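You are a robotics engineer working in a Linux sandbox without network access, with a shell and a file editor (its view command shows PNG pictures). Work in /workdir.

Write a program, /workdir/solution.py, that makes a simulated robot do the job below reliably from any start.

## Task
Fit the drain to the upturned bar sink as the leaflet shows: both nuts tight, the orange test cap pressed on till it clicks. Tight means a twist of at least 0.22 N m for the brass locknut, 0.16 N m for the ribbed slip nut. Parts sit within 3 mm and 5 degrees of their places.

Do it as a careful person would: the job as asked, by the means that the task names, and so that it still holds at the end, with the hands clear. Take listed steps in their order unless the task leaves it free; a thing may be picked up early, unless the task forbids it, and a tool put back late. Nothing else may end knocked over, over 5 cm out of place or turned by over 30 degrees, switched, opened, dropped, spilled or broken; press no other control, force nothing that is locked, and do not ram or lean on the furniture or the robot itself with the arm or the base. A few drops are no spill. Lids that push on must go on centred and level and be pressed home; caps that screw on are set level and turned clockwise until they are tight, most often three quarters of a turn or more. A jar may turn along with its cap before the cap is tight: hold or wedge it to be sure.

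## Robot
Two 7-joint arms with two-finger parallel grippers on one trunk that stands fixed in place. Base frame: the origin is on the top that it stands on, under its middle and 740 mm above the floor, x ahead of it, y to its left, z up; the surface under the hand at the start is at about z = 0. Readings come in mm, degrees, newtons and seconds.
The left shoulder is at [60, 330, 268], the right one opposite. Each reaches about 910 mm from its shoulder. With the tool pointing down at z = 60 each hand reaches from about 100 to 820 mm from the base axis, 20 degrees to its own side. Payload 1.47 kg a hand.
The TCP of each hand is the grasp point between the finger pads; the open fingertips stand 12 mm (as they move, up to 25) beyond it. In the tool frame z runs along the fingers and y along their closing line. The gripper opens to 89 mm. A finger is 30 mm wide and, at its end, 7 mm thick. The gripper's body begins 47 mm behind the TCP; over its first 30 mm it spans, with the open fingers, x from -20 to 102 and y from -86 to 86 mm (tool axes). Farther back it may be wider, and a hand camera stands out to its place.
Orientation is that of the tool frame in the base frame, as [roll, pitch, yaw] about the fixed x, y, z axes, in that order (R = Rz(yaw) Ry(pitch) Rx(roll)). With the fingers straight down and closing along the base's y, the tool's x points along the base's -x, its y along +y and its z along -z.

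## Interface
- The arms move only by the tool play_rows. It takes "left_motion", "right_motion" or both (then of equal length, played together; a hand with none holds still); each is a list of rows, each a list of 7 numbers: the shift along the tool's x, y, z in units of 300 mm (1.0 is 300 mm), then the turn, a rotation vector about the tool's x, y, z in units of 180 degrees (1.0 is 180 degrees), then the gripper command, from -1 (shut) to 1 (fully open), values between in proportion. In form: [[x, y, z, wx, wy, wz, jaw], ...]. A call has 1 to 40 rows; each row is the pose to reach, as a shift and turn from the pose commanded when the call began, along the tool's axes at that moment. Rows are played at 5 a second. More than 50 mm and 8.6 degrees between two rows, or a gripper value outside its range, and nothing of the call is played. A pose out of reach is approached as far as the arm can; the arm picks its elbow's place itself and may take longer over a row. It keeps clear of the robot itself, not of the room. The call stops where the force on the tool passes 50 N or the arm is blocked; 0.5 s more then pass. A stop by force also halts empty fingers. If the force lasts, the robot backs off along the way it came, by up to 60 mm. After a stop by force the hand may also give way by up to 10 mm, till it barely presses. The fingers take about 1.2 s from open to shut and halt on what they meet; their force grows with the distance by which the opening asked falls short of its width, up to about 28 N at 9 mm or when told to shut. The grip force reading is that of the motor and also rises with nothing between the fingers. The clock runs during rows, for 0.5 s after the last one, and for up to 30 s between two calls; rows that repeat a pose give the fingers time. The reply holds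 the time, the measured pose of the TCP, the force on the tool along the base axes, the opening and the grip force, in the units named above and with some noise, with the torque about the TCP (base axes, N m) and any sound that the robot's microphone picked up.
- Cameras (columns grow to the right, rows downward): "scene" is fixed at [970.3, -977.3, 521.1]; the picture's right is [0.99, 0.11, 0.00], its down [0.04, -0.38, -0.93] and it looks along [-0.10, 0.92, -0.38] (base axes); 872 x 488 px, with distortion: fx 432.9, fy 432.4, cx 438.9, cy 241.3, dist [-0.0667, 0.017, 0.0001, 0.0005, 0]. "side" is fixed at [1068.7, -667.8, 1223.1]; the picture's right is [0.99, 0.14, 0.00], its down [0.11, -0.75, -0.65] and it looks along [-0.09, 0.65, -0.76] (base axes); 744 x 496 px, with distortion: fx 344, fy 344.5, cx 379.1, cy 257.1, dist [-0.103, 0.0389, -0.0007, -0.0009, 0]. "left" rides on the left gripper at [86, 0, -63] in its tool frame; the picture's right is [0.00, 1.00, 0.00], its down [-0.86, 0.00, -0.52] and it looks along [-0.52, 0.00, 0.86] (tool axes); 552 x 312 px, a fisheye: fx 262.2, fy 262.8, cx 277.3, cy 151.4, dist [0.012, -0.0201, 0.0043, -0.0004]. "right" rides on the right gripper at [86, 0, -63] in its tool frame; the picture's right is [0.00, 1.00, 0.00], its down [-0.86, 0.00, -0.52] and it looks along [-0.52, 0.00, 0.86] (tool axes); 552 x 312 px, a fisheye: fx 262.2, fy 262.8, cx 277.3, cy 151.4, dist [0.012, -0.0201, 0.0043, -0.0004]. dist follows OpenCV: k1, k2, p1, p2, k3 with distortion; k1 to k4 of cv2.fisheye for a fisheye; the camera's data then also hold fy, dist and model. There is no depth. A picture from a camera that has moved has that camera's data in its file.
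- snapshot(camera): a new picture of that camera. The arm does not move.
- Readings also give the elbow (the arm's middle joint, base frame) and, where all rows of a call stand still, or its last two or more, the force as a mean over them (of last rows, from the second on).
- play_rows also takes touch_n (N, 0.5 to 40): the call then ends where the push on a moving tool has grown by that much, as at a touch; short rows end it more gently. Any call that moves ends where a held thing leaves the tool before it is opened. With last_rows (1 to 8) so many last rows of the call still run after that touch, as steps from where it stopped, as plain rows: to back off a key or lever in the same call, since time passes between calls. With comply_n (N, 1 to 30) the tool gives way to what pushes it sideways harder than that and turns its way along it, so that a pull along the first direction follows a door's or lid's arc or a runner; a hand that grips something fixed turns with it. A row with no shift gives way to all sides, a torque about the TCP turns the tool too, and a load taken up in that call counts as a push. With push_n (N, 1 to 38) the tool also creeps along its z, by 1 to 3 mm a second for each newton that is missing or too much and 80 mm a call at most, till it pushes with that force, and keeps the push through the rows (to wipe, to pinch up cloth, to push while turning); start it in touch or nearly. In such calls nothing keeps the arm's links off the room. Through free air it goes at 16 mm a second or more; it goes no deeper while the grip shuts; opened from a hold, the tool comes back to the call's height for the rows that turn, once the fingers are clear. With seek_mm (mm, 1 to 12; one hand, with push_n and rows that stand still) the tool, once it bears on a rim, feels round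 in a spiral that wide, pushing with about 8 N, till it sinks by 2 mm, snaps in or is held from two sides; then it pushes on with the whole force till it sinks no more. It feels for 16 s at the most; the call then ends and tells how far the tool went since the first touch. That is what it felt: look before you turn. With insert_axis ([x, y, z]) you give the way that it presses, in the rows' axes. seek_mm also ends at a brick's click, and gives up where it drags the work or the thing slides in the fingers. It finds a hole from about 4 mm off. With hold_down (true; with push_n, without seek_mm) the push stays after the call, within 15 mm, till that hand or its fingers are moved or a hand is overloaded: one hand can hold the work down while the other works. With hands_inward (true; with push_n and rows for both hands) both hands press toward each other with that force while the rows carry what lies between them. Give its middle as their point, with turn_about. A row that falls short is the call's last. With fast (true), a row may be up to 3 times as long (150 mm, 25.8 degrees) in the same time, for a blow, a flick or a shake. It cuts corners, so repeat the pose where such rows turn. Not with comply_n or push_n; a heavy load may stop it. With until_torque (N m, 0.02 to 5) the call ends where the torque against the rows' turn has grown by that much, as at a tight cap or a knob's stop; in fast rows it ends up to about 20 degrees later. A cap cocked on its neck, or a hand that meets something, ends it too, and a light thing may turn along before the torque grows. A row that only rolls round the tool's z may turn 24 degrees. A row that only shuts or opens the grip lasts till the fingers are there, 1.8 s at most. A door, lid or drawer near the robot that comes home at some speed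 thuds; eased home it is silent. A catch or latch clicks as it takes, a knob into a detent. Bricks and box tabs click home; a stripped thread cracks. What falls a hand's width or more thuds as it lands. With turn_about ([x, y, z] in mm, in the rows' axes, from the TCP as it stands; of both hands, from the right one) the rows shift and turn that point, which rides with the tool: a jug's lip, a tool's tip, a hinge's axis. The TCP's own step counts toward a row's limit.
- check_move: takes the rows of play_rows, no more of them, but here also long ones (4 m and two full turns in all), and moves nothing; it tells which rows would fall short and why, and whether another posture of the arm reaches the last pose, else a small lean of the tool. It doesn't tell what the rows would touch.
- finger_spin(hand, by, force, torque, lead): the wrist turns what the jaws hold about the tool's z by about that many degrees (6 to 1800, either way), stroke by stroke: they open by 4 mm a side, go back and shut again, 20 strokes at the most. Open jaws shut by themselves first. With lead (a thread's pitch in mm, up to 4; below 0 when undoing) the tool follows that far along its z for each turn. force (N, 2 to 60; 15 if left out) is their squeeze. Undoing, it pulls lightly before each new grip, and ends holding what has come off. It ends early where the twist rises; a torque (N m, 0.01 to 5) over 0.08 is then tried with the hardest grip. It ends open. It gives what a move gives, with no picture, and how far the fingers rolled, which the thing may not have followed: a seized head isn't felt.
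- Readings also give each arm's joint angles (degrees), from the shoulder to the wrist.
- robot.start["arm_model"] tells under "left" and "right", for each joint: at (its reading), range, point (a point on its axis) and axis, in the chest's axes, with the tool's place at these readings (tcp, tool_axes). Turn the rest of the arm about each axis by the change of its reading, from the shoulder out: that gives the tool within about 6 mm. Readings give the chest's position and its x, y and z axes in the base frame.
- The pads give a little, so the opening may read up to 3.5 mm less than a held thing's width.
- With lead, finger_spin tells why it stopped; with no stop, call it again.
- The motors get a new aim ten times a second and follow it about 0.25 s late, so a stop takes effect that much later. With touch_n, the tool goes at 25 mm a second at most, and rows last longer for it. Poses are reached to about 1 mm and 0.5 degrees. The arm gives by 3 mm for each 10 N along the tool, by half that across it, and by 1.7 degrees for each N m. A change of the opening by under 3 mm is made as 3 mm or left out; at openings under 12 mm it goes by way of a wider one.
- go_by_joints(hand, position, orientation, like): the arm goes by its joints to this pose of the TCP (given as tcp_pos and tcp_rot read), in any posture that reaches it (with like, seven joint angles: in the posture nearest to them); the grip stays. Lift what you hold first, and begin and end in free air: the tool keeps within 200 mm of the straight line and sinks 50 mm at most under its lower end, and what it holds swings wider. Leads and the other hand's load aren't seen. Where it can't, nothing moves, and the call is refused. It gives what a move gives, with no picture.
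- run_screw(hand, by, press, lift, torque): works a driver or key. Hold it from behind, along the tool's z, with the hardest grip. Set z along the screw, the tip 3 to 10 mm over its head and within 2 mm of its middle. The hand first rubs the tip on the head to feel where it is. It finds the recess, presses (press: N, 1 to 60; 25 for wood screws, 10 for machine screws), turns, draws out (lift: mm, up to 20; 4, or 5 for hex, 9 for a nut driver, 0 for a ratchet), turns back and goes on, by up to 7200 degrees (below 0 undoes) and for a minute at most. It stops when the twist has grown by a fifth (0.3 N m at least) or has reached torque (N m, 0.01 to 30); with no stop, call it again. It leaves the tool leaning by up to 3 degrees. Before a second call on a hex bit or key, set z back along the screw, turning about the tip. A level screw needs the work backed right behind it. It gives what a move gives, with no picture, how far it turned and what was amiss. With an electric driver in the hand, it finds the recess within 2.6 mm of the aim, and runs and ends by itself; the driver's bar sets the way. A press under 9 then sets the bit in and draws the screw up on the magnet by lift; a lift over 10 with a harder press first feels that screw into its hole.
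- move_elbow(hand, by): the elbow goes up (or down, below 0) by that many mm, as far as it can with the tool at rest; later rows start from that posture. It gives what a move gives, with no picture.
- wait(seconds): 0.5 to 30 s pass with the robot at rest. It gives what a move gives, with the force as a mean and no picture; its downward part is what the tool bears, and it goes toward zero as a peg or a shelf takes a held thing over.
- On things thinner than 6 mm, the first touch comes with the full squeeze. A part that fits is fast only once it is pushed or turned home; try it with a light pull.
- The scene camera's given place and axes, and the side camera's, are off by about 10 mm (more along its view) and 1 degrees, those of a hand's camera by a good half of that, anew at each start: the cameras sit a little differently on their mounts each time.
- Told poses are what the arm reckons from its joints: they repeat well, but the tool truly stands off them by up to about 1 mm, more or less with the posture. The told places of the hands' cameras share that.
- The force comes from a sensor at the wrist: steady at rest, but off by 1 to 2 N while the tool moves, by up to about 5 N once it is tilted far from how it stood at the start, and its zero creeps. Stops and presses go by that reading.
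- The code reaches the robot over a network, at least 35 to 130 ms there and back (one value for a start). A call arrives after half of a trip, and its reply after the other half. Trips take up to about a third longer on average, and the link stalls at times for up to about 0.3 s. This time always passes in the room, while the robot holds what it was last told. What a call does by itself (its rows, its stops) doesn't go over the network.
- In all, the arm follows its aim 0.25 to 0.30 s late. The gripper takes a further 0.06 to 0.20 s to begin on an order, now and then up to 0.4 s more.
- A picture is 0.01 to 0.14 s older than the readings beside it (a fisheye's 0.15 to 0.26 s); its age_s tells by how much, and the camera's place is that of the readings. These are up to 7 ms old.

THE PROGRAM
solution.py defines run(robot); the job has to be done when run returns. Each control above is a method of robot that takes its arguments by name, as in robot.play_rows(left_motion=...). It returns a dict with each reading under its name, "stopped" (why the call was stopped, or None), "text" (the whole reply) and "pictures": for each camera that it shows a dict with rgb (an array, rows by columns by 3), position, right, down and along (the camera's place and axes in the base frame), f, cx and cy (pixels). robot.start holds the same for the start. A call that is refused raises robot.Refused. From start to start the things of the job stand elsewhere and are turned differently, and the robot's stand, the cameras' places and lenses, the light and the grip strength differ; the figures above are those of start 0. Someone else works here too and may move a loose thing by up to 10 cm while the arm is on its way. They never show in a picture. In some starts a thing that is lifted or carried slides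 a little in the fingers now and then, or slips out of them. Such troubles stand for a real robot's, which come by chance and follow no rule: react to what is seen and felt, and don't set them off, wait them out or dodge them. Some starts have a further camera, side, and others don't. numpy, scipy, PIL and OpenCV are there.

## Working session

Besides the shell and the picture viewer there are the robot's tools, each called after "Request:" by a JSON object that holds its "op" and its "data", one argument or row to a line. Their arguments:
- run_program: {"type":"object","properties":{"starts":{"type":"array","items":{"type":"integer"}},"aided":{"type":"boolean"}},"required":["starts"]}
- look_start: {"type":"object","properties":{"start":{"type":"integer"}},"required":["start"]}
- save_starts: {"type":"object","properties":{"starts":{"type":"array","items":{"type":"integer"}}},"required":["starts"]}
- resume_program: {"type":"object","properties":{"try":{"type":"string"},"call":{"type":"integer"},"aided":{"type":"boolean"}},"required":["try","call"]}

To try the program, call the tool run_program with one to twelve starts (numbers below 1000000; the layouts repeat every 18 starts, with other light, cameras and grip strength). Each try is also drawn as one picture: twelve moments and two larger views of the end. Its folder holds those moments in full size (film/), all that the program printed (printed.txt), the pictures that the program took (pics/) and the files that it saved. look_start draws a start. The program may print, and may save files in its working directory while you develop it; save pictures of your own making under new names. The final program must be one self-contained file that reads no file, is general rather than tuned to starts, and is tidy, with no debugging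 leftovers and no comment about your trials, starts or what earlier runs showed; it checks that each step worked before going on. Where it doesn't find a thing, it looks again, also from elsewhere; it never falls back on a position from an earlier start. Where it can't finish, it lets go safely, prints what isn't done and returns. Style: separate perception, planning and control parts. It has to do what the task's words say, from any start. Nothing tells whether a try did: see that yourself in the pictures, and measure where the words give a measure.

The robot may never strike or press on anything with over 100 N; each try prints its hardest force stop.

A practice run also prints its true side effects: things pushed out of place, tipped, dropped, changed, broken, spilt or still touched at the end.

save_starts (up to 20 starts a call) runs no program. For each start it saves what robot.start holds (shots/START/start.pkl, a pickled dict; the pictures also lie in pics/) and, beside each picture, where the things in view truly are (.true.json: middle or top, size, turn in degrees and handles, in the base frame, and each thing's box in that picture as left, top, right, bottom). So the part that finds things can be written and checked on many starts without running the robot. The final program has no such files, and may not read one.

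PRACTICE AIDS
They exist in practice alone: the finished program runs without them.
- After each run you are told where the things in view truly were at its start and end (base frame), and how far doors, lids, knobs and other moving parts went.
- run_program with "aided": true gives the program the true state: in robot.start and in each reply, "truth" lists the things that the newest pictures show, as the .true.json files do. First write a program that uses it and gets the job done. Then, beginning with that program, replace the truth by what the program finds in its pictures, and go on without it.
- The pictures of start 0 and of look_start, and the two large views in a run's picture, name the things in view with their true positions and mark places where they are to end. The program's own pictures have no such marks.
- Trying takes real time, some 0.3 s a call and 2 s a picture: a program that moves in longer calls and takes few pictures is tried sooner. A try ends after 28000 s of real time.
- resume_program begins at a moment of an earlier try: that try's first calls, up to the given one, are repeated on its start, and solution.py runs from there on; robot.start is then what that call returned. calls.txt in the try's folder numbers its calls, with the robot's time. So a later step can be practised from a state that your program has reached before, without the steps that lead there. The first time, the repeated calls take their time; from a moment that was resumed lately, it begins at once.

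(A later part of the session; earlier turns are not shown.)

```bash
cd /workdir && ls -la . src dev runs | head -120 && wc -l src/*.py
```

```text
.:
total 52
drwxr-xr-x  8 agent agent  4096 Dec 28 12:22 .
drwxr-xr-x 22 root  root   4096 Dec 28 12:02 ..
drwxr-xr-x  2 agent agent  4096 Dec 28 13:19 dev
drwxr-xr-x  2 agent agent  4096 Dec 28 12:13 pics
drwxr-xr-x 16 agent agent  4096 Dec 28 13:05 runs
drwxr-xr-x 20 agent agent  4096 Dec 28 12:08 shots
-rw-r--r--  1 agent agent 18849 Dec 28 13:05 solution.py
drwxr-xr-x  2 agent agent  4096 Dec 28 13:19 src
drwxr-xr-x  3 agent agent  4096 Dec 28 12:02 start0

dev:
total 104
drwxr-xr-x 2 agent agent 4096 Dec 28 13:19 .
drwxr-xr-x 8 agent agent 4096 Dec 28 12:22 ..
-rw-r--r-- 1 agent agent 5975 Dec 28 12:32 aid.py
-rw-r--r-- 1 agent agent 3596 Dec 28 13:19 aid2.py
-rw-r--r-- 1 agent agent 1754 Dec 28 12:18 arm.py
-rw-r--r-- 1 agent agent 3072 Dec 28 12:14 base.py
-rw-r--r-- 1 agent agent 1776 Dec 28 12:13 cam.py
-rw-r--r-- 1 agent agent 1293 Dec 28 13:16 f1.py
-rw-r--r-- 1 agent agent 2430 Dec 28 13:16 f2.py
-rw-r--r-- 1 agent agent  943 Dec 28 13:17 f3.py
-rw-r--r-- 1 agent agent 3309 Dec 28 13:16 lib.py
-rwxr-xr-x 1 agent agent   50 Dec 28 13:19 mk.sh
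-rw-r--r-- 1 agent agent  756 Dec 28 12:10 mont.py
-rw-r--r-- 1 agent agent  176 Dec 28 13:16 mount_l0.npy
-rw-r--r-- 1 agent agent  176 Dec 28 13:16 mount_r0.npy
-rw-r--r-- 1 agent agent 1330 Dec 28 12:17 ov_arm.py
-rw-r--r-- 1 agent agent 1534 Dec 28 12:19 t1.py
-rw-r--r-- 1 agent agent 2193 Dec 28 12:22 t2.py
-rw-r--r-- 1 agent agent  996 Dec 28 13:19 t3.py
-rw-r--r-- 1 agent agent  503 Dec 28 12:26 v1.py
-rw-r--r-- 1 agent agent  954 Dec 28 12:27 v2.py
-rw-r--r-- 1 agent agent  821 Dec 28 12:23 x1.py
-rw-r--r-- 1 agent agent 1176 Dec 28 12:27 x2.py
-rw-r--r-- 1 agent agent  773 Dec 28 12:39 x3.py
-rw-r--r-- 1 agent agent  714 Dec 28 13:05 x4.py

runs:
total 64
drwxr-xr-x 16 agent agent 4096 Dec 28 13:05 .
drwxr-xr-x  8 agent agent 4096 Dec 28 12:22 ..
drwxr-xr-x  4 agent agent 4096 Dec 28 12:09 002_start0
drwxr-xr-x  4 agent agent 4096 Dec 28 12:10 003_start0
drwxr-xr-x  4 agent agent 4096 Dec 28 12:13 004_start0
drwxr-xr-x  4 agent agent 4096 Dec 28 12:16 005_start0
drwxr-xr-x  4 agent agent 4096 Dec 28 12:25 006_start0
drwxr-xr-x  4 agent agent 4096 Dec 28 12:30 007_start0
drwxr-xr-x  4 agent agent 4096 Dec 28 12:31 008_start0
drwxr-xr-x  4 agent agent 4096 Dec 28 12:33 009_start0
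drwxr-xr-x  4 agent agent 4096 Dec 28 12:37 010_start0
drwxr-xr-x  4 agent agent 4096 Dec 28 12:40 011_start0
drwxr-xr-x  4 agent agent 4096 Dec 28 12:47 012_start0
drwxr-xr-x  4 agent agent 4096 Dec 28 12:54 013_start0
drwxr-xr-x  4 agent agent 4096 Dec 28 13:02 014_start0
drwxr-xr-x  4 agent agent 4096 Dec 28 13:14 015_start0

src:
total 60
drwxr-xr-x 2 agent agent  4096 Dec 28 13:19 .
drwxr-xr-x 8 agent agent  4096 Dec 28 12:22 ..
-rw-r--r-- 1 agent agent  1596 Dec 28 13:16 a_geom.py
-rw-r--r-- 1 agent agent  8139 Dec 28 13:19 b_parts.py
-rw-r--r-- 1 agent agent  7954 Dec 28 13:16 c_view.py
-rw-r--r-- 1 agent agent 11667 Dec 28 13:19 d_kin.py
-rw-r--r-- 1 agent agent  7024 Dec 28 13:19 e_plan.py
-rw-r--r-- 1 agent agent  3011 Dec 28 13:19 f_grasp.py
-rw-r--r-- 1 agent agent  3079 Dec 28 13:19 g_arm.py
-rw-r--r-- 1 agent agent  3460 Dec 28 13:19 h_mover.py
   59 src/a_geom.py
  158 src/b_parts.py
  151 src/c_view.py
  220 src/d_kin.py
  151 src/e_plan.py
   66 src/f_grasp.py
   74 src/g_arm.py
   69 src/h_mover.py
  948 total
```

```bash
cd /workdir && cat src/a_geom.py src/b_parts.py src/c_view.py
```

```text
import itertools
from dataclasses import dataclass, field

import cv2
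import numpy as np
from scipy import ndimage
from scipy.optimize import least_squares
from scipy.spatial.transform import Rotation

UP = np.array([0.0, 0.0, 1.0])


def vec(*values):
    return np.array(values, float)


def unit(v):
    return v / np.maximum(np.linalg.norm(v, axis=-1, keepdims=True), 1e-12)


def turn(axis, degrees=1.0):
    """Rotation about `axis` by its length times `degrees`."""
    return Rotation.from_rotvec(np.asarray(axis, float) * degrees, degrees=True).as_matrix()


def turn_between(start, end):
    """Rotation vector in degrees, in the base frame, from one orientation to another."""
    return Rotation.from_matrix(end @ np.swapaxes(start, -1, -2)).as_rotvec(degrees=True)


def heading(degrees):
    return vec(np.cos(np.radians(degrees)), np.sin(np.radians(degrees)), 0.0)


def bearing(v):
    return float(np.degrees(np.arctan2(v[1], v[0])))


def wrap(degrees, period=360.0):
    return (degrees + period / 2) % period - period / 2


def pointing_down(yaw):
    """Tool orientation with the fingers straight down and the camera on the side `yaw`."""
    return np.column_stack([heading(yaw), heading(yaw - 90.0), -UP])


def at_height(point, z):
    return vec(point[0], point[1], z)


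def gap_xy(a, b):
    return float(np.hypot(a[0] - b[0], a[1] - b[1]))


def frame_on(axis):
    """Orthonormal frame whose third column is `axis`."""
    side = unit(np.cross(vec(0, 1, 0) if abs(axis[1]) < 0.9 else vec(1, 0, 0), axis))
    return np.column_stack([side, np.cross(axis, side), axis])


class Shape:
    """A solid of revolution. The profile (radius, height) runs anticlockwise; `flats` makes the outside a polygon."""
    CELL = 0.2

    def __init__(self, profile, flats=0):
        self.profile, self.flats = np.array(profile, float), flats
        self.radius = self.profile[:, 0].max()
        self.low, self.high = self.profile[:, 1].min(), self.profile[:, 1].max()
        along = unit(np.roll(self.profile, -1, axis=0) - self.profile)
        self.normals = np.column_stack([along[:, 1], -along[:, 0]])
        self.section = np.zeros((int((self.high - self.low) / self.CELL) + 3, int(self.radius / self.CELL) + 3), np.uint8)
        cv2.fillPoly(self.section, [np.round((self.profile - (0, self.low)) / self.CELL + (0, 1)).astype(np.int32)], 1)
        self.section = ndimage.binary_erosion(self.section)

    def contains(self, points):
        column = np.hypot(points[..., 0], points[..., 1]) / self.CELL + 0.5
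        row = (points[..., 2] - self.low) / self.CELL + 1.5
        rows, columns = self.section.shape
        return self.section[np.clip(row, 0, rows - 1).astype(int), np.minimum(column, columns - 1).astype(int)]

    def hides(self, points, eye):
        """Whether the solid stands between each point and the eye, all in its own frame."""
        ray = unit(eye - points)
        middle = vec(0, 0, (self.low + self.high) / 2)
        reach = np.hypot(self.radius, (self.high - self.low) / 2)
        depths = np.sum((middle - points) * ray, axis=1)[:, None] + np.arange(-reach, reach, 0.9)
        return np.any(self.contains(points[:, None] + ray[:, None] * depths[..., None]) & (depths > 0.6), axis=1)

    def ring(self, radius, height, angles):
        """Points round the axis and the level directions that the surface faces there."""
        facing = angles
        if self.flats and radius == self.radius:
            pitch = 2 * np.pi / self.flats
            facing = (np.floor(angles / pitch) + 0.5) * pitch
            radius = radius / np.cos(angles - facing)
        points = np.column_stack([radius * np.cos(angles), radius * np.sin(angles), np.full(len(angles), height)])
        return points, np.column_stack([np.cos(facing), np.sin(facing), np.zeros(len(angles))])

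    def edges(self, eye):
        """Edges seen from the eye: points, tangents, and the outward direction where they end the silhouette."""
        found = []
        angles = np.radians(np.arange(3.75, 360, 7.5))
        for i, (radius, height) in enumerate(self.profile):
            if radius > 0:
                points, out = self.ring(radius, height, angles)
                before, after = (out * n[0] + UP * n[1] for n in self.normals[[i - 1, i]])
                seen = [np.sum((eye - points) * n, axis=1) > 0 for n in (before, after)]
                outward = (before + after) * (seen[0] != seen[1])[:, None]
                found.append([a[seen[0] | seen[1]] for a in (points, np.cross(UP, out), outward)])
            next_radius, next_height = self.profile[(i + 1) % len(self.profile)]
            distance = np.hypot(eye[0], eye[1])
            if not self.flats and radius == next_radius and next_height - height > 4 and distance > 1.2 * radius:
                grazing = np.arctan2(eye[1], eye[0]) + np.arccos(radius / distance) * vec(-1, 1)
                for level in np.arange(height + 1.5, next_height - 1, 2.0):
                    points, out = self.ring(radius, level, grazing)
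                    found.append([points, np.tile(UP, (2, 1)), out])
        points, tangents, outward = (np.vstack(column) for column in zip(*found))
        seen = ~self.hides(points, eye)
        return points[seen], tangents[seen], outward[seen]

    def surface(self, eye):
        """Points spread over the outer faces that the eye sees."""
        found = []
        angles = np.radians(np.arange(7.5, 360, 15))
        for a, b, normal in zip(self.profile, np.roll(self.profile, -1, axis=0), self.normals):
            count = int(np.linalg.norm(b - a) / 8) + 1
            if normal[0] > -0.5 and np.linalg.norm(b - a) > 2.2:
                for t in (np.arange(count) + 0.5) / count:
                    points, out = self.ring(*(a + (b - a) * t), angles)
                    found.append(points[np.sum(unit(eye - points) * (out * normal[0] + UP * normal[1]), axis=1) > 0.3])
        points = np.vstack(found)
        return points[~self.hides(points, eye)]


@dataclass
class Pose:
    """Where a part is: its middle, and its axes as columns (the third points up once it is fitted)."""
    centre: np.ndarray
    axes: np.ndarray = field(default_factory=lambda: np.eye(3))

    @property
    def axis(self):
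        return self.axes[:, 2]

    @property
    def tilt(self):
        return float(np.degrees(np.arccos(np.clip(self.axis[2], -1, 1))))

    def place(self, points):
        return points @ self.axes.T + self.centre

    def local(self, points):
        return (points - self.centre) @ self.axes

    def nudged(self, change):
        """Shifted by the first three numbers and turned by the last three (degrees), both in the base frame."""
        return Pose(self.centre + change[:3], turn(change[3:6]) @ self.axes)

    def raised(self, height):
        return Pose(self.centre + height * UP, self.axes)

    def drawn_back(self, distance):
        return Pose(self.centre - distance * self.axis, self.axes)

    def within(self, frame):
        return Pose(frame.local(self.centre), frame.axes.T @ self.axes)

    def carried_by(self, frame):
        return Pose(frame.place(self.centre), frame.axes @ self.axes)


def fingertip(opening):
    """How far the fingertips stand beyond the TCP: they swing on 55 mm links."""
    return np.sqrt(55.0 ** 2 - (opening / 2 - 9.0) ** 2) - 30.0


def finger_balls(opening):
    """Centres (tool frame) and radii of spheres that fill the fingers and their links."""
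    tip, balls = fingertip(opening), []
    for side, x in itertools.product((-1, 1), (-11, -4, 4, 11)):
        balls += [(x, side * (opening / 2 + r), tip - back, r) for back, r in ((3.5, 3.5), (9, 4), (15, 4.5), (22, 5), (30, 6), (40, 7))]
        balls += [(x / 2, side * (opening / 2 + out), tip - back, 12) for out, back in ((14, 50), (20, 64))]
    balls = np.array(balls)
    return balls[:, :3], balls[:, 3]


def ring_shape(inner, outer, height, flats=0):
    return Shape([(inner, -height / 2), (outer, -height / 2), (outer, height / 2), (inner, height / 2)], flats)


@dataclass(eq=False)
class Part:
    name: str
    shape: Shape
    colour: str
    width: float      # across the fingers
    band: float       # height of the place where the pads hold it, from its middle
    overlap: tuple    # how far the fingertips reach past that place: wanted, and at least
    seat: float       # height of its middle above the bench once it is fitted
    squeeze: float = 0.0  # opening asked of the fingers


SPIGOT = Shape([(15.1, -40), (22.5, -40), (22.5, -24.3), (17.5, -20.5), (17.5, -11.5), (19.4, -11.5), (19.4, 0), (15.1, 0)])
SPIGOT_TOP, BOWL_TOP, BOWL_HALF, RIM_HALF = 140.0, 100.0, 115.0, 135.0
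GASKET = Part("rubber gasket", ring_shape(23.6, 29.8, 4), "black", 60, 0, (7.5, 1.0), 102.0, squeeze=39.0)
FRICTION_RING = Part("friction ring", ring_shape(23.5, 29.8, 2), "red", 60, 0, (4.0, 0.0), 105.0)
LOCKNUT = Part("locknut", ring_shape(23.0, 28.5, 11, flats=8), "brass", 57, 0, (4.5, 0.0), 111.5)
WASHER = Part("tailpiece washer", Shape([
    (10.7, -6.25), (13.6, -6.25), (13.6, -1.25), (19, -1.25), (19, 1.25), (13.6, 1.25), (13.6, 4.6), (12.1, 6.5), (10.7, 6.5)]),
    "white", 38, 0, (3.5, 0.5), 141.25)
TAILPIECE = Part("tailpiece", Shape([(14.2, -37.5), (19, -37.5), (19, -36.2), (15.8, -36.2), (15.8, 37.5), (14.2, 37.5)]),
                 "brass", 32, 20, (14.0, 4.0), 180.0)
SLIP_NUT = Part("slip nut", Shape([(21.8, -8.5), (24.6, -8.5), (24.6, 8.5), (17, 8.5), (17, 5.6), (21.8, 5.6)]),
                "white", 50, 0, (5.5, -1.0), 138.0)
CAP = Part("test cap", Shape([(16.5, -10), (20, -10), (20, 10), (0, 10), (0, 7.5), (16.5, 7.5)]), "orange", 40, 0, (6.0, -2.0), 210.0)
PARTS = [GASKET, FRICTION_RING, LOCKNUT, WASHER, TAILPIECE, SLIP_NUT, CAP]


class View:
    """One picture with its lens, the camera's place, and the fingers that may hide things in it."""

    def __init__(self, picture, tool=None, opening=None):
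        self.image = picture["rgb"].astype(np.float32)
        self.focal = vec(picture["f"], picture.get("fy", picture["f"]))
        self.middle = vec(picture["cx"], picture["cy"])
        self.dist = np.array(picture["dist"], float)
        self.fisheye = picture["model"] == "fisheye"
        axes = np.column_stack([picture["right"], picture["down"], picture["along"]])
        self.told = self.frame = Pose(np.array(picture["position"], float), Rotation.from_matrix(axes).as_matrix())
        self.tool, self.opening = tool, opening
        smooth = cv2.GaussianBlur(self.image, (0, 0), 0.6)
        self.slope = [cv2.Scharr(smooth, cv2.CV_32F, *order, scale=1 / 32) for order in ((1, 0), (0, 1))]
        self.light = cv2.GaussianBlur(self.image.mean(axis=2), (0, 0), 3)

    def remount(self, mount):
        """Correct the told place of the camera by a shift and a turn in its own axes."""
        self.frame = Pose(np.zeros(3)).nudged(mount).carried_by(self.told)
        return self

    def project(self, points):
        local = self.frame.local(points)
        off = np.hypot(local[..., 0], local[..., 1]) + 1e-9
        if self.fisheye:
            angle = np.minimum(np.arctan2(off, local[..., 2]), 1.5)
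            spread = angle * np.polyval([*self.dist[::-1], 1], angle ** 2)
        else:
            slope = np.minimum(off / np.maximum(local[..., 2], 1e-6), 2.0)
            spread = slope * np.polyval([self.dist[4], self.dist[1], self.dist[0], 1], slope ** 2)
        return local[..., :2] * (spread / off)[..., None] * self.focal + self.middle

    def shows(self, points):
        """Whether each point lies in the picture and is not behind a finger."""
        pixels = self.project(points)
        inside = np.all((pixels > 2) & (pixels < vec(*self.image.shape[1::-1]) - 3), axis=-1)
        if self.fisheye:
            inside &= np.linalg.norm(pixels - self.middle, axis=-1) < self.image.shape[1] * 0.5 - 6
        if self.tool is not None:
            centres, radii = finger_balls(self.opening)
            centres, rays = self.tool.place(centres) - self.frame.centre, points - self.frame.centre
            lengths = np.linalg.norm(rays, axis=-1, keepdims=True)
            along = np.minimum(rays / lengths @ centres.T, lengths)
            squared = np.sum(centres ** 2, axis=1) + along ** 2 - 2 * along * (rays / lengths @ centres.T)
            inside &= np.all(squared > (radii + 1.0) ** 2, axis=-1)
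        return inside

    def edge_strength(self, pixels, normals):
        """Contrast across the given directions; `pixels` has a row of samples for each direction."""
        across = sum(sample(s, pixels) * normals[:, None, i, None] for i, s in enumerate(self.slope))
        return np.linalg.norm(across, axis=-1)


def sample(image, pixels):
    pixels = np.atleast_2d(pixels).astype(np.float32)
    values = cv2.remap(image, pixels.reshape(len(pixels), -1, 2), None, cv2.INTER_LINEAR, borderMode=cv2.BORDER_REPLICATE)
    return values.reshape(pixels.shape[:-1] + image.shape[2:])


class Outline:
    """The edges of a shape as they should appear in a view."""

    def __init__(self, shape, pose, view, others=()):
        points, tangents, outward = shape.edges(pose.local(view.frame.centre))
        seen = unobstructed(pose.place(points), view, others)
        self.view, self.points = view, points[seen]
        self.pixels = view.project(pose.place(self.points))
        along = unit(view.project(pose.place(self.points + 0.1 * tangents[seen])) - self.pixels)
        self.normals = np.column_stack([along[:, 1], -along[:, 0]])
        self.outer = np.linalg.norm(outward[seen], axis=1) > 0
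        out = view.project(pose.place(self.points + 0.1 * outward[seen])) - self.pixels
        self.normals[np.sum(out * self.normals, axis=1) < 0] *= -1

    def nearest_edges(self, reach):
        """Offset (pixels) along each normal to the best edge within reach, and a weight for it."""
        steps = np.arange(-reach - 0.5, reach + 0.6, 0.5)
        strength = self.view.edge_strength(self.pixels[:, None] + self.normals[:, None] * steps[:, None], self.normals)
        left, middle, right = strength[:, :-2], strength[:, 1:-1], strength[:, 2:]
        peaks = middle * (middle >= left) * (middle > right)
        best = np.argmax(np.sqrt(peaks) * np.exp(-(steps[1:-1] / reach) ** 2), axis=1)
        a, b, c, height = (v[np.arange(len(best)), best] for v in (left, middle, right, peaks))
        offsets = steps[1:-1][best] + 0.25 * np.clip((c - a) / np.maximum(2 * b - a - c, 1e-3), -1, 1)
        return offsets, self.saturate(height[:, None], self.pixels[:, None])[:, 0]

    def saturate(self, strength, pixels):
        contrast = (strength / (sample(self.view.light, pixels) + 25.0)) ** 2
        return contrast / (contrast + 0.05 ** 2)

    def support(self, shifts):
        """Mean edge evidence (0 to 1) for the outline moved by each shift in the picture."""
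        pixels = self.pixels[:, None] + shifts
        return self.saturate(self.view.edge_strength(pixels, self.normals), pixels).mean(axis=0)

    def agreement(self):
        """Share of the outline that lies on edges of the picture."""
        offsets, weights = self.nearest_edges(2.0)
        return float(np.mean(weights * np.exp(-(offsets / 0.9) ** 2)))


def unobstructed(points, view, others):
    seen = view.shows(points)
    for shape, pose in others:
        seen &= ~shape.hides(pose.local(points), pose.local(view.frame.centre))
    return seen


def fit(shape, pose, views, slack, others=(), mount=None, reaches=(4, 3, 2, 1.5, 1.5)):
    """The pose that lays the shape's edges on those of the views.

    `slack` is how far each of the six coordinates may stray (mm, degrees). With `mount`, the
    camera's mount is fitted too, and corrected in place.
    """
    slack = np.array([*slack, *(() if mount is None else (5, 5, 5, 0.6, 0.6, 0.6))], float)
    state = np.array([*np.zeros(6), *(() if mount is None else mount)])

    def misses(values):
        moved = pose.nudged(values)
        for view in views if mount is not None else ():
            view.remount(values[6:])
        return np.concatenate([np.sum((o.view.project(moved.place(o.points)) - o.pixels) * o.normals, axis=1) for o in outlines])

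    for reach in reaches:
        outlines = [o for o in (Outline(shape, pose.nudged(state), view, others) for view in views) if len(o.points) > 8]
        if not outlines:
            break
        offsets, weights = (np.concatenate(column) for column in zip(*(o.nearest_edges(reach) for o in outlines)))
        jacobian = np.column_stack([misses(state + 0.05 * step) / 0.05 for step in np.eye(len(state))])
        change = np.zeros(len(state))
        for scale in (reach, reach / 2, reach / 3, reach / 4):
            trust = weights / (1 + ((jacobian @ change - offsets) / scale) ** 2) ** 2
            normal = jacobian.T * trust @ jacobian + np.diag(slack ** -2)
            change = np.linalg.solve(normal, jacobian.T @ (trust * offsets) - state / slack ** 2)
        state = state + change
        misses(state)
    if mount is not None:
        mount[:] = state[6:]
    return pose.nudged(state)


def slide_onto(shape, pose, view, reach, others=()):
    """The pose, moved level by up to `reach` mm, at which the outline finds most edges."""
    outline = Outline(shape, pose, view, others)
    if len(outline.points) < 12:
        return pose
    step = np.linalg.norm(pose.centre - view.frame.centre) / view.focal[0]
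    grid = np.arange(-reach, reach + step, step)
    moves = np.array([(x, y, 0) for x in grid for y in grid if np.hypot(x, y) <= reach])
    support = outline.support(view.project(pose.centre + moves) - view.project(pose.centre))
    return Pose(pose.centre + moves[np.argmax(support)], pose.axes)
```

```bash
cd /workdir && cat src/d_kin.py src/e_plan.py src/f_grasp.py
```

```text
# Capsules round the right arm's links at zero joint angles: link, two ends (from the shoulder), radius.
LINK_CAPSULES = [
    (0, (0, 30, 0), (0, 85, 0), 48), (1, (0, 85, 0), (0, 85, 85), 47), (1, (0, 85, 85), (0, 0, 110), 48),
    (1, (0, 0, 110), (0, 0, 200), 46), (2, (0, 0, 200), (52, 0, 293), 46), (2, (52, 0, 293), (52, -75, 293), 45),
    (3, (52, -75, 293), (-15, -75, 360), 43), (3, (-15, -75, 360), (-25, 0, 385), 43),
    (3, (-25, 0, 385), (-25, 0, 476), 42), (4, (-25, 0, 476), (-25, -55, 570), 41),
    (4, (-25, -55, 570), (-25, -55, 635), 41), (5, (-25, 0, 635), (-101, 0, 635), 41),
    (5, (-101, 0, 635), (-101, 0, 732), 41)]
# Capsules round the hand in the tool frame: body, knuckles, camera, its bracket, the box opposite.
HAND_CAPSULES = [
    ((0, 0, -150), (0, 0, -88), 42), ((0, -68, -62), (0, 68, -62), 19), ((88, -12, -66), (88, 12, -66), 20),
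    ((40, 0, -100), (85, 0, -75), 15), ((-45, 0, -105), (-45, 0, -85), 22)]
# Capsules round the open fingers and what they may hold; these count only on the way through free air.
FINGER_CAPSULES = [((0, -55, -45), (0, -48, 8), 16), ((0, 55, -45), (0, 48, 8), 16), ((0, 0, 10), (0, 0, 30), 32)]
JOINT_MARGIN = 9.0


def balls_along(a, b, radius):
    return np.linspace(a, b, int(np.linalg.norm(np.subtract(b, a)) / (0.7 * radius)) + 2)


@dataclass
class Block:
    """An obstacle: a box, or an upright cylinder in that box, whose faces are pushed out by `radius`."""
    centre: np.ndarray
    half: np.ndarray
    axes: np.ndarray = field(default_factory=lambda: np.eye(3))
    radius: float = 0.0
    cylinder: bool = False

    @staticmethod
    def capsule(a, b, radius):
        a, b = np.asarray(a, float), np.asarray(b, float)
        return Block((a + b) / 2, vec(0, 0, np.linalg.norm(b - a) / 2), frame_on(unit(b - a)), radius)

    def distance(self, points):
        local = np.abs((points - self.centre) @ self.axes)
        if self.cylinder:
            local[..., :2] = np.linalg.norm(local[..., :2], axis=-1, keepdims=True) * vec(1, 0)
        d = local - self.half
        return np.linalg.norm(np.maximum(d, 0.0), axis=-1) + np.minimum(d.max(axis=-1), 0.0) - self.radius


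class Kinematics:
    """One arm's chain of joints and the spheres that enclose it; postures are rows of seven angles."""

    def __init__(self, start, hand):
        model = start["arm_model"][hand]
        origin, chest = np.array(start["chest position"], float), np.array(start["chest axes"], float).T
        self.points = np.array(model["point"], float) @ chest.T + origin
        self.axes = unit(np.array(model["axis"], float)) @ chest.T
        self.limits = np.array(model["range"], float) + vec(JOINT_MARGIN, -JOINT_MARGIN)
        rot, shift = (a[0] for a in self.frames(-np.array([model["at"]], float)))
        self.points = np.einsum("jab,jb->ja", rot, self.points) + shift
        self.axes = np.einsum("jab,jb->ja", rot, self.axes)
        self.tcp = rot[6] @ (chest @ model["tcp"] + origin) + shift[6]
        self.tool = Rotation.from_matrix(rot[6] @ chest @ np.array(model["tool_axes"], float).T).as_matrix()
        self.shoulder = self.points[0]
        mirror = vec(1, 1 if hand == "right" else -1, 1)
        self.capsules = [(link, self.shoulder + mirror * a, self.shoulder + mirror * b, r) for link, a, b, r in LINK_CAPSULES]
        self.capsules += [(6, self.tcp + self.tool @ a, self.tcp + self.tool @ b, r) for a, b, r in HAND_CAPSULES + FINGER_CAPSULES]
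        balls = [(link, centre, r) for link, a, b, r in self.capsules for centre in balls_along(a, b, r)]
        self.ball_link, self.ball_centre, self.ball_radius = (np.array(column) for column in zip(*balls))
        self.finger_ball_count = sum(len(balls_along(*capsule)) for capsule in FINGER_CAPSULES)
        self.column = Block.capsule(at_height(self.shoulder, 0), self.shoulder, 55)

    def frames(self, postures):
        count = len(postures)
        rot, shift = np.empty((count, 7, 3, 3)), np.empty((count, 7, 3))
        r, s = np.tile(np.eye(3), (count, 1, 1)), np.zeros((count, 3))
        for j in range(7):
            k = np.cross(np.eye(3), self.axes[j])
            angle = np.radians(postures[:, j])[:, None, None]
            step = np.eye(3) + np.sin(angle) * k + (1 - np.cos(angle)) * (k @ k)
            s = s + np.einsum("nab,nb->na", r, self.points[j] - step @ self.points[j])
            r = r @ step
            rot[:, j], shift[:, j] = r, s
        return rot, shift

    def pose(self, posture):
        rot, shift = self.frames(np.atleast_2d(posture))
        return Pose(rot[0, 6] @ self.tcp + shift[0, 6], rot[0, 6] @ self.tool)

    def step_to(self, postures, tool):
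        """One least-motion step of each posture towards a tool pose, and the error (mm) before it."""
        rot, shift = self.frames(postures)
        tcp = rot[:, 6] @ self.tcp + shift[:, 6]
        error = np.hstack([(tool.centre - tcp) / 1000, np.radians(turn_between(rot[:, 6] @ self.tool, tool.axes))])
        axes = np.einsum("njab,jb->nja", rot, self.axes)
        levers = (tcp[:, None] - np.einsum("njab,jb->nja", rot, self.points) - shift) / 1000
        jacobian = np.concatenate([np.cross(axes, levers), axes], axis=2)
        gram = np.swapaxes(jacobian, 1, 2) @ jacobian + 1e-5 * np.eye(6)
        step = np.degrees((jacobian @ np.linalg.solve(gram, error[..., None]))[..., 0])
        step /= np.maximum(np.abs(step).max(axis=1, keepdims=True) / 25.0, 1.0)
        return postures + step, np.linalg.norm(error * vec(1000, 1000, 1000, 200, 200, 200), axis=1)

    def in_range(self, postures):
        return np.all((postures > self.limits[:, 0]) & (postures < self.limits[:, 1]), axis=-1)

    def may_reach(self, tool):
        return np.linalg.norm(tool.centre - 269 * tool.axis - self.shoulder) < 725

    def postures_for(self, tool):
        """A spread of elbow-up postures that all put the tool at this pose."""
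        sign = self.axes[0, 2]
        aim = bearing(tool.centre - 269 * tool.axis - self.shoulder)
        wrist = wrap(sign * (aim - bearing(np.cross(tool.axes[:, 1], -UP))))
        seeds = np.array([(first, lean, wrap(sign * aim - first), 110, 0, 70, wrist)
                          for first in range(-165, 166, 15) for lean in (-45, -15, 15, 45)], float)
        for _ in range(14):
            seeds, error = self.step_to(seeds, tool)
        seeds = wrap(seeds)
        seeds = seeds[(error < 0.5) & self.in_range(seeds) & (seeds[:, 3] > 30) & (np.abs(seeds[:, 4]) < 120)]
        return seeds[np.unique(np.round(seeds[:, :3] / 7), axis=0, return_index=True)[1]]

    def follow(self, postures, start, end):
        """The postures (steps by starts by joints) that rows between two poses lead through, and which arrive."""
        trail, good = [], np.ones(len(postures), bool)
        for tool in poses_between(start, end, 25, 10):
            for _ in range(3):
                postures, error = self.step_to(postures, tool)
            good &= (error < 1.0) & np.all((postures > self.limits[:, 0] - 4) & (postures < self.limits[:, 1] + 4), axis=1)
            trail.append(postures)
        return np.array(trail), good

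    def balls(self, postures):
        rot, shift = self.frames(postures)
        return np.einsum("nsab,sb->nsa", rot[:, self.ball_link], self.ball_centre) + shift[:, self.ball_link]

    def blocks(self, posture):
        """This arm as obstacles for the other one."""
        rot, shift = (a[0] for a in self.frames(np.array([posture], float)))
        return [self.column] + [Block.capsule(rot[j] @ a + shift[j], rot[j] @ b + shift[j], r + 15)
                                for j, a, b, r in self.capsules]

    def clearance(self, postures, blocks, fingers=True):
        """Smallest gap of each posture to the blocks and between the hand and the arm's own base."""
        used = slice(None if fingers else -self.finger_ball_count)
        balls, radii, links = self.balls(postures)[:, used], self.ball_radius[used], self.ball_link[used]
        low, high = balls.min(axis=0), balls.max(axis=0)
        gaps = np.full(len(postures), 100.0)
        for block in blocks:
            extent = np.abs(block.axes) @ block.half + block.radius + 100.0
            close = np.all((block.centre + extent > low) & (block.centre - extent < high), axis=1)
            if close.any():
                gaps = np.minimum(gaps, (block.distance(balls[:, close]) - radii[close]).min(axis=1))
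        far, near = links >= 4, links <= 1
        own = np.linalg.norm(balls[:, far, None] - balls[:, None, near], axis=-1) - radii[near]
        own = np.minimum(own.min(axis=2), self.column.distance(balls[:, far])) - radii[far] - 10.0
        return np.minimum(gaps, own.min(axis=1))


def poses_between(start, end, step, degrees):
    """Evenly spaced tool poses after `start` up to `end`, on a straight line."""
    change = np.concatenate([end.centre - start.centre, turn_between(start.axes, end.axes)])
    count = int(max(np.linalg.norm(change[:3]) / step, np.linalg.norm(change[3:]) / degrees)) + 1
    return [start.nudged(change * (i + 1) / count) for i in range(count)]


def joint_line(a, b):
    return a + (b - a) * np.linspace(0, 1, int(np.abs(b - a).max() / 2.5) + 2)[:, None]


def find_route(kin, start, goal, blocks, margin, tries=1500):
    """Postures from start to goal whose joint-space segments keep the margin, or None (RRT-connect)."""
    ends = np.array([start, goal])
    allowance = np.minimum(kin.clearance(ends, blocks) - 1.0, margin)

    def clear_count(line):
        away = np.abs(line[:, None] - ends).max(axis=2)
        need = np.minimum((allowance + 0.6 * np.maximum(away - 3.0, 0.0)).min(axis=1), margin)
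        bad = np.flatnonzero(kin.clearance(line, blocks) < need)
        return bad[0] if len(bad) else len(line)

    def is_clear(a, b):
        line = joint_line(a, b)
        return clear_count(line) == len(line)

    def grow(tree, target):
        nodes = np.array([node for node, _ in tree])
        parent = int(np.argmin(((nodes - target) ** 2) @ vec(4, 4, 2, 2, 0.5, 0.5, 0.1)))
        line = joint_line(nodes[parent], target)
        count = clear_count(line)
        if count < len(line) and count < 4:
            return None
        tree.append((line[-1] if count == len(line) else line[count - 2], parent))
        return count == len(line)

    def trace(tree):
        index, nodes = len(tree) - 1, []
        while index is not None:
            node, index = tree[index]
            nodes.append(node)
        return nodes

    if is_clear(start, goal):
        return [goal]
    random = np.random.default_rng(1)
    trees = [(start, None)], [(goal, None)]
    for attempt in range(tries):
        first, second = trees[attempt % 2], trees[1 - attempt % 2]
        seed = first[random.integers(len(first))][0] if random.random() < 0.6 else start + (goal - start) * random.random()
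        target = np.clip(seed + random.normal(size=7) * vec(30, 18, 35, 20, 20, 20, 20), *kin.limits.T)
        if grow(first, target) is not None and grow(second, first[-1][0]):
            route = trace(trees[0])[::-1] + trace(trees[1])[1:]
            break
    else:
        return None
    for _ in range(120):
        if len(route) < 3:
            break
        i, j = np.sort(random.choice(len(route) - 1, 2, replace=False))
        a, b = (route[k] + (route[k + 1] - route[k]) * random.random() for k in (i, j))
        if is_clear(a, b):
            route = route[:i + 1] + [a, b] + route[j + 1:]
    short, i = [], 0
    while i < len(route) - 1:
        i = next(j for j in range(len(route) - 1, i, -1) if j == i + 1 or is_clear(route[i], route[j]))
        short.append(route[i])
    return short


class Setback(Exception):
    """A step did not work out; it may be tried again."""


LEAFLET_HALF, LEAFLET_HEIGHT, LEAFLET_BACK, LEAFLET_FRONT = 210.0, 265.0, -83.0, 96.0


def leaflet_face(leaflet):
    """Frame at the middle of the leaflet's top edge: y along that edge, z down the slope."""
    down = unit(vec(LEAFLET_FRONT - LEAFLET_BACK, 0, -LEAFLET_HEIGHT))
    return Pose(vec(LEAFLET_BACK, 0, LEAFLET_HEIGHT), frame_on(down)).carried_by(leaflet)


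def bounds(shape, pose, radius=0.0):
    half = vec(shape.radius, shape.radius, (shape.high - shape.low) / 2)
    return Block(pose.place(vec(0, 0, (shape.high + shape.low) / 2)), half, pose.axes, radius, cylinder=True)


@dataclass
class Cell:
    """What has been seen of the workplace."""
    bench: Pose = None    # front left corner of the top; x points out at the front
    leaflet: Pose = None  # middle of its footprint; x points the way it faces
    sink: Pose = None     # middle of the spigot's top
    loose: dict = field(default_factory=dict)
    fitted: dict = field(default_factory=dict)
    rail_passed: bool = False

    def stack(self):
        """The spigot and what is on it, as (shape, pose), lowest first."""
        return [(SPIGOT, self.sink)] + [(part.shape, pose) for part, pose in self.fitted.items()]

    def stack_top(self):
        return max(pose.centre[2] + shape.high for shape, pose in self.stack())

    def rail(self, rise=0.0):
        """The rod that stands out from the stud behind the bench; with `rise`, also the air above it."""
        return Block(self.bench.place(vec(-710, -340, 458 + rise / 2)), vec(0, 190, rise / 2), self.bench.axes, 10.0)

    def room_blocks(self):
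        blocks = [Block.capsule((-30, 0, 80), (-175, 0, 700), 32)]
        if self.bench is not None:
            stud = Block(self.bench.place(vec(-700, 332, 500)), vec(50, 490, 1000), self.bench.axes)
            lamp = Block(self.bench.place(vec(-1095, -338, 400)), vec(90, 120, 400), self.bench.axes)
            blocks += [self.rail(300.0 * self.rail_passed), stud, lamp]
        return blocks

    def leaflet_blocks(self):
        if self.leaflet is None:
            return []
        face, length = leaflet_face(self.leaflet), np.hypot(LEAFLET_FRONT - LEAFLET_BACK, LEAFLET_HEIGHT)
        return [Block(face.place(vec(0, 0, length / 2)), vec(3, LEAFLET_HALF, length / 2), face.axes),
                Block(self.leaflet.place(vec(-35, 0, 50)), vec(60, LEAFLET_HALF, 50), self.leaflet.axes)]

    def bowl(self, margin=0.0):
        half = vec(BOWL_HALF - 20, BOWL_HALF - 20, BOWL_TOP - 20)
        return Block(at_height(self.sink.centre, 0), half, self.sink.axes, 20.0 + margin)

    def work_blocks(self, but=None):
        """The things on the bench, for the hand to keep off when it works among them."""
        return [self.bowl()] + [bounds(part.shape, pose) for part, pose in self.loose.items() if part is not but]

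    def air_blocks(self):
        """What is kept clear of on the way from one place to another."""
        if self.sink is None:
            return [Block(np.zeros(3), vec(2000, 2000, 150))]
        column = Block.capsule(at_height(self.sink.centre, 0), at_height(self.sink.centre, self.stack_top() - 20), 30)
        return [Block(np.zeros(3), vec(2000, 2000, 45)), self.bowl(15), column] + self.work_blocks()[1:]


def hand_gap(tool, opening, blocks):
    """Smallest gap between the hand, with the fingers this far open, and the blocks."""
    centres, radii = finger_balls(opening)
    for a, b, radius in HAND_CAPSULES:
        balls = balls_along(a, b, radius)
        centres, radii = np.vstack([centres, balls]), np.append(radii, [radius] * len(balls))
    return min((block.distance(tool.place(centres)) - radii).min() for block in blocks)


@dataclass
class Option:
    """One way to do a step: the first pose is reached through free air, the others by straight moves."""
    cost: float
    poses: list


@dataclass
class Plan:
    cost: float
    arm: object
    posture: np.ndarray
    option: Option


class Planner:
    """Chooses arm, posture and route so that nothing but the fingers comes near anything."""
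    SAFE_GAP, GOOD_GAP = 12.0, 40.0

    def __init__(self, cell, arms):
        self.cell, self.arms = cell, arms

    def blocks_for(self, arm, leaflet=True):
        others = [block for other in self.arms if other is not arm for block in other.kin.blocks(other.posture)]
        return self.cell.room_blocks() + others + (self.cell.leaflet_blocks() if leaflet else [])

    def gaps_along(self, arm, postures, poses, blocks):
        """For each posture at the first pose: the arm's least gap on straight moves through the rest."""
        gaps = arm.kin.clearance(postures, blocks, fingers=False)
        for start, end in zip(poses, poses[1:]):
            trail, good = arm.kin.follow(postures, start, end)
            along = arm.kin.clearance(trail.reshape(-1, 7), blocks, fingers=False).reshape(len(trail), -1)
            gaps, postures = np.where(good, np.minimum(gaps, along.min(axis=0)), -100.0), trail[-1]
        return gaps

    def rate(self, arm, option, blocks):
        """The best posture for an option, as a plan, or None."""
        if not all(arm.kin.may_reach(pose) for pose in option.poses):
            return None
        postures = arm.kin.postures_for(option.poses[0])
        if len(postures):
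            gaps = arm.kin.clearance(postures, blocks)
            postures = postures[gaps > self.SAFE_GAP]
        if not len(postures):
            return None
        gaps = self.gaps_along(arm, postures, option.poses, blocks)
        costs = (option.cost + 0.6 * np.maximum(self.GOOD_GAP - gaps, 0) + 0.1 * np.maximum(50 - postures[:, 3], 0)
                 + np.abs(postures - arm.posture) @ vec(0.03, 0.03, 0.02, 0.0, 0.02, 0.0, 0.01) + 0.03 * np.abs(postures[:, 4]))
        best = np.argmin(np.where(gaps > self.SAFE_GAP, costs, np.inf))
        return Plan(costs[best], arm, postures[best], option) if gaps[best] > self.SAFE_GAP else None

    def choose(self, options, arms, leaflet=True):
        """Workable plans, the best first. An arm that is in the way is expected to make room."""
        blocks = self.cell.room_blocks() + (self.cell.leaflet_blocks() if leaflet else [])
        plans = []
        for option in sorted(options, key=lambda o: o.cost):
            if len(plans) > 2 and option.cost + 3.0 > min(plan.cost for plan in plans):
                break
            for arm in arms:
                bases = [other.kin.column for other in self.arms if other is not arm]
                plans += filter(None, [self.rate(arm, option, blocks + bases)])
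        return sorted(plans, key=lambda plan: plan.cost)

    def route(self, arm, posture):
        blocks = self.blocks_for(arm) + self.cell.air_blocks()
        for margin, tries in ((30, 150), (20, 400), (12, 800), (7, 1500)):
            route = find_route(arm.kin, arm.posture, posture, blocks, margin, tries)
            if route:
                return route
        return None


PRE_OPEN = 15.0
STANDOFFS = (115.0, 50.0)


def lowest_point(shape, pose):
    slope = np.hypot(*pose.axis[:2])
    return pose.centre[2] + np.min(shape.profile[:, 1] * pose.axis[2] - shape.profile[:, 0] * slope)


def floor_under(part, pose):
    """Height that the fingertips may go down to beside a part; the rings' rails stand 12 mm over their board."""
    lowest = lowest_point(part.shape, pose)
    return min((0.0, 9.0, 21.0, BOWL_TOP), key=lambda level: abs(level - lowest)) if abs(lowest - 21) > 5 else 9.0


def grasp_pose(part, pose, axes):
    """Tool pose that holds the part with this orientation, and how far the fingertips then reach past its band."""
    band = pose.place(vec(0, 0, part.band))
    corner = 15.0 * abs(axes[2, 0]) + (part.width / 2 + 7) * abs(axes[2, 1])
    overlap = min(part.overlap[0], (band[2] - corner - floor_under(part, pose) - 1.0) / -axes[2, 2])
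    return Pose(band - axes[:, 2] * (fingertip(part.squeeze or part.width) - overlap), axes), overlap


def grasp_orientations(part, pose, across):
    """Tool orientations whose closing line is square to the part's axis, each with what it costs.

    `across` is the bearing at which the fingers had best close, if there is one.
    """
    if pose.tilt > 60:
        side = unit(np.cross(UP, pose.axis))
        for lean, cost in ((50, 0), (58, 3), (42, 4), (68, 8)):
            down = turn(side, -lean) @ -pose.axis
            yield np.column_stack([np.cross(side, down), side, down]), cost
        return
    own_yaw = bearing(pose.axes[:, 0])
    if part.shape.flats:
        yaws = own_yaw + 22.5 + np.arange(0, 360, 45)
    else:
        yaws = np.arange(0, 360, 15) + (across or 0.0)
    for yaw, lean in itertools.product(yaws, (0, 12, -12, 24, -24, 36, -36)):
        closing = unit(np.cross(-pose.axis, heading(yaw)))
        axes = np.column_stack([np.cross(closing, -pose.axis), closing, -pose.axis]) @ turn((0, lean, 0))
        askew = 0.0 if across is None else abs(wrap(yaw - 90 - across, 180))
        if axes[2, 2] < -0.72 and askew < 25:
            yield axes, 0.9 * abs(lean) + 0.3 * askew + 40 * abs(closing[2])


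def grasp_options(cell, part, pose, across=None):
    blocks, options = cell.work_blocks(but=part), []
    for axes, cost in grasp_orientations(part, pose, across):
        tool, overlap = grasp_pose(part, pose, axes)
        poses = [tool.drawn_back(distance) for distance in STANDOFFS] + [tool]
        gap = min(hand_gap(at, part.width + PRE_OPEN, blocks) for at in (poses[1], tool.drawn_back(25), tool))
        if overlap >= part.overlap[1] and gap > 2:
            options.append(Option(cost + max(15 - gap, 0), poses))
    return options


def tool_holding(held, centre, yaw):
    """Tool pose that puts a part, held at `held` in the tool frame, upright at `centre`."""
    upright = held.axis
    side = unit(np.cross(upright, vec(1, 0, 0)))
    axes = turn(UP, yaw) @ np.array([np.cross(side, upright), side, upright])
    return Pose(centre - axes @ held.centre, axes)
```

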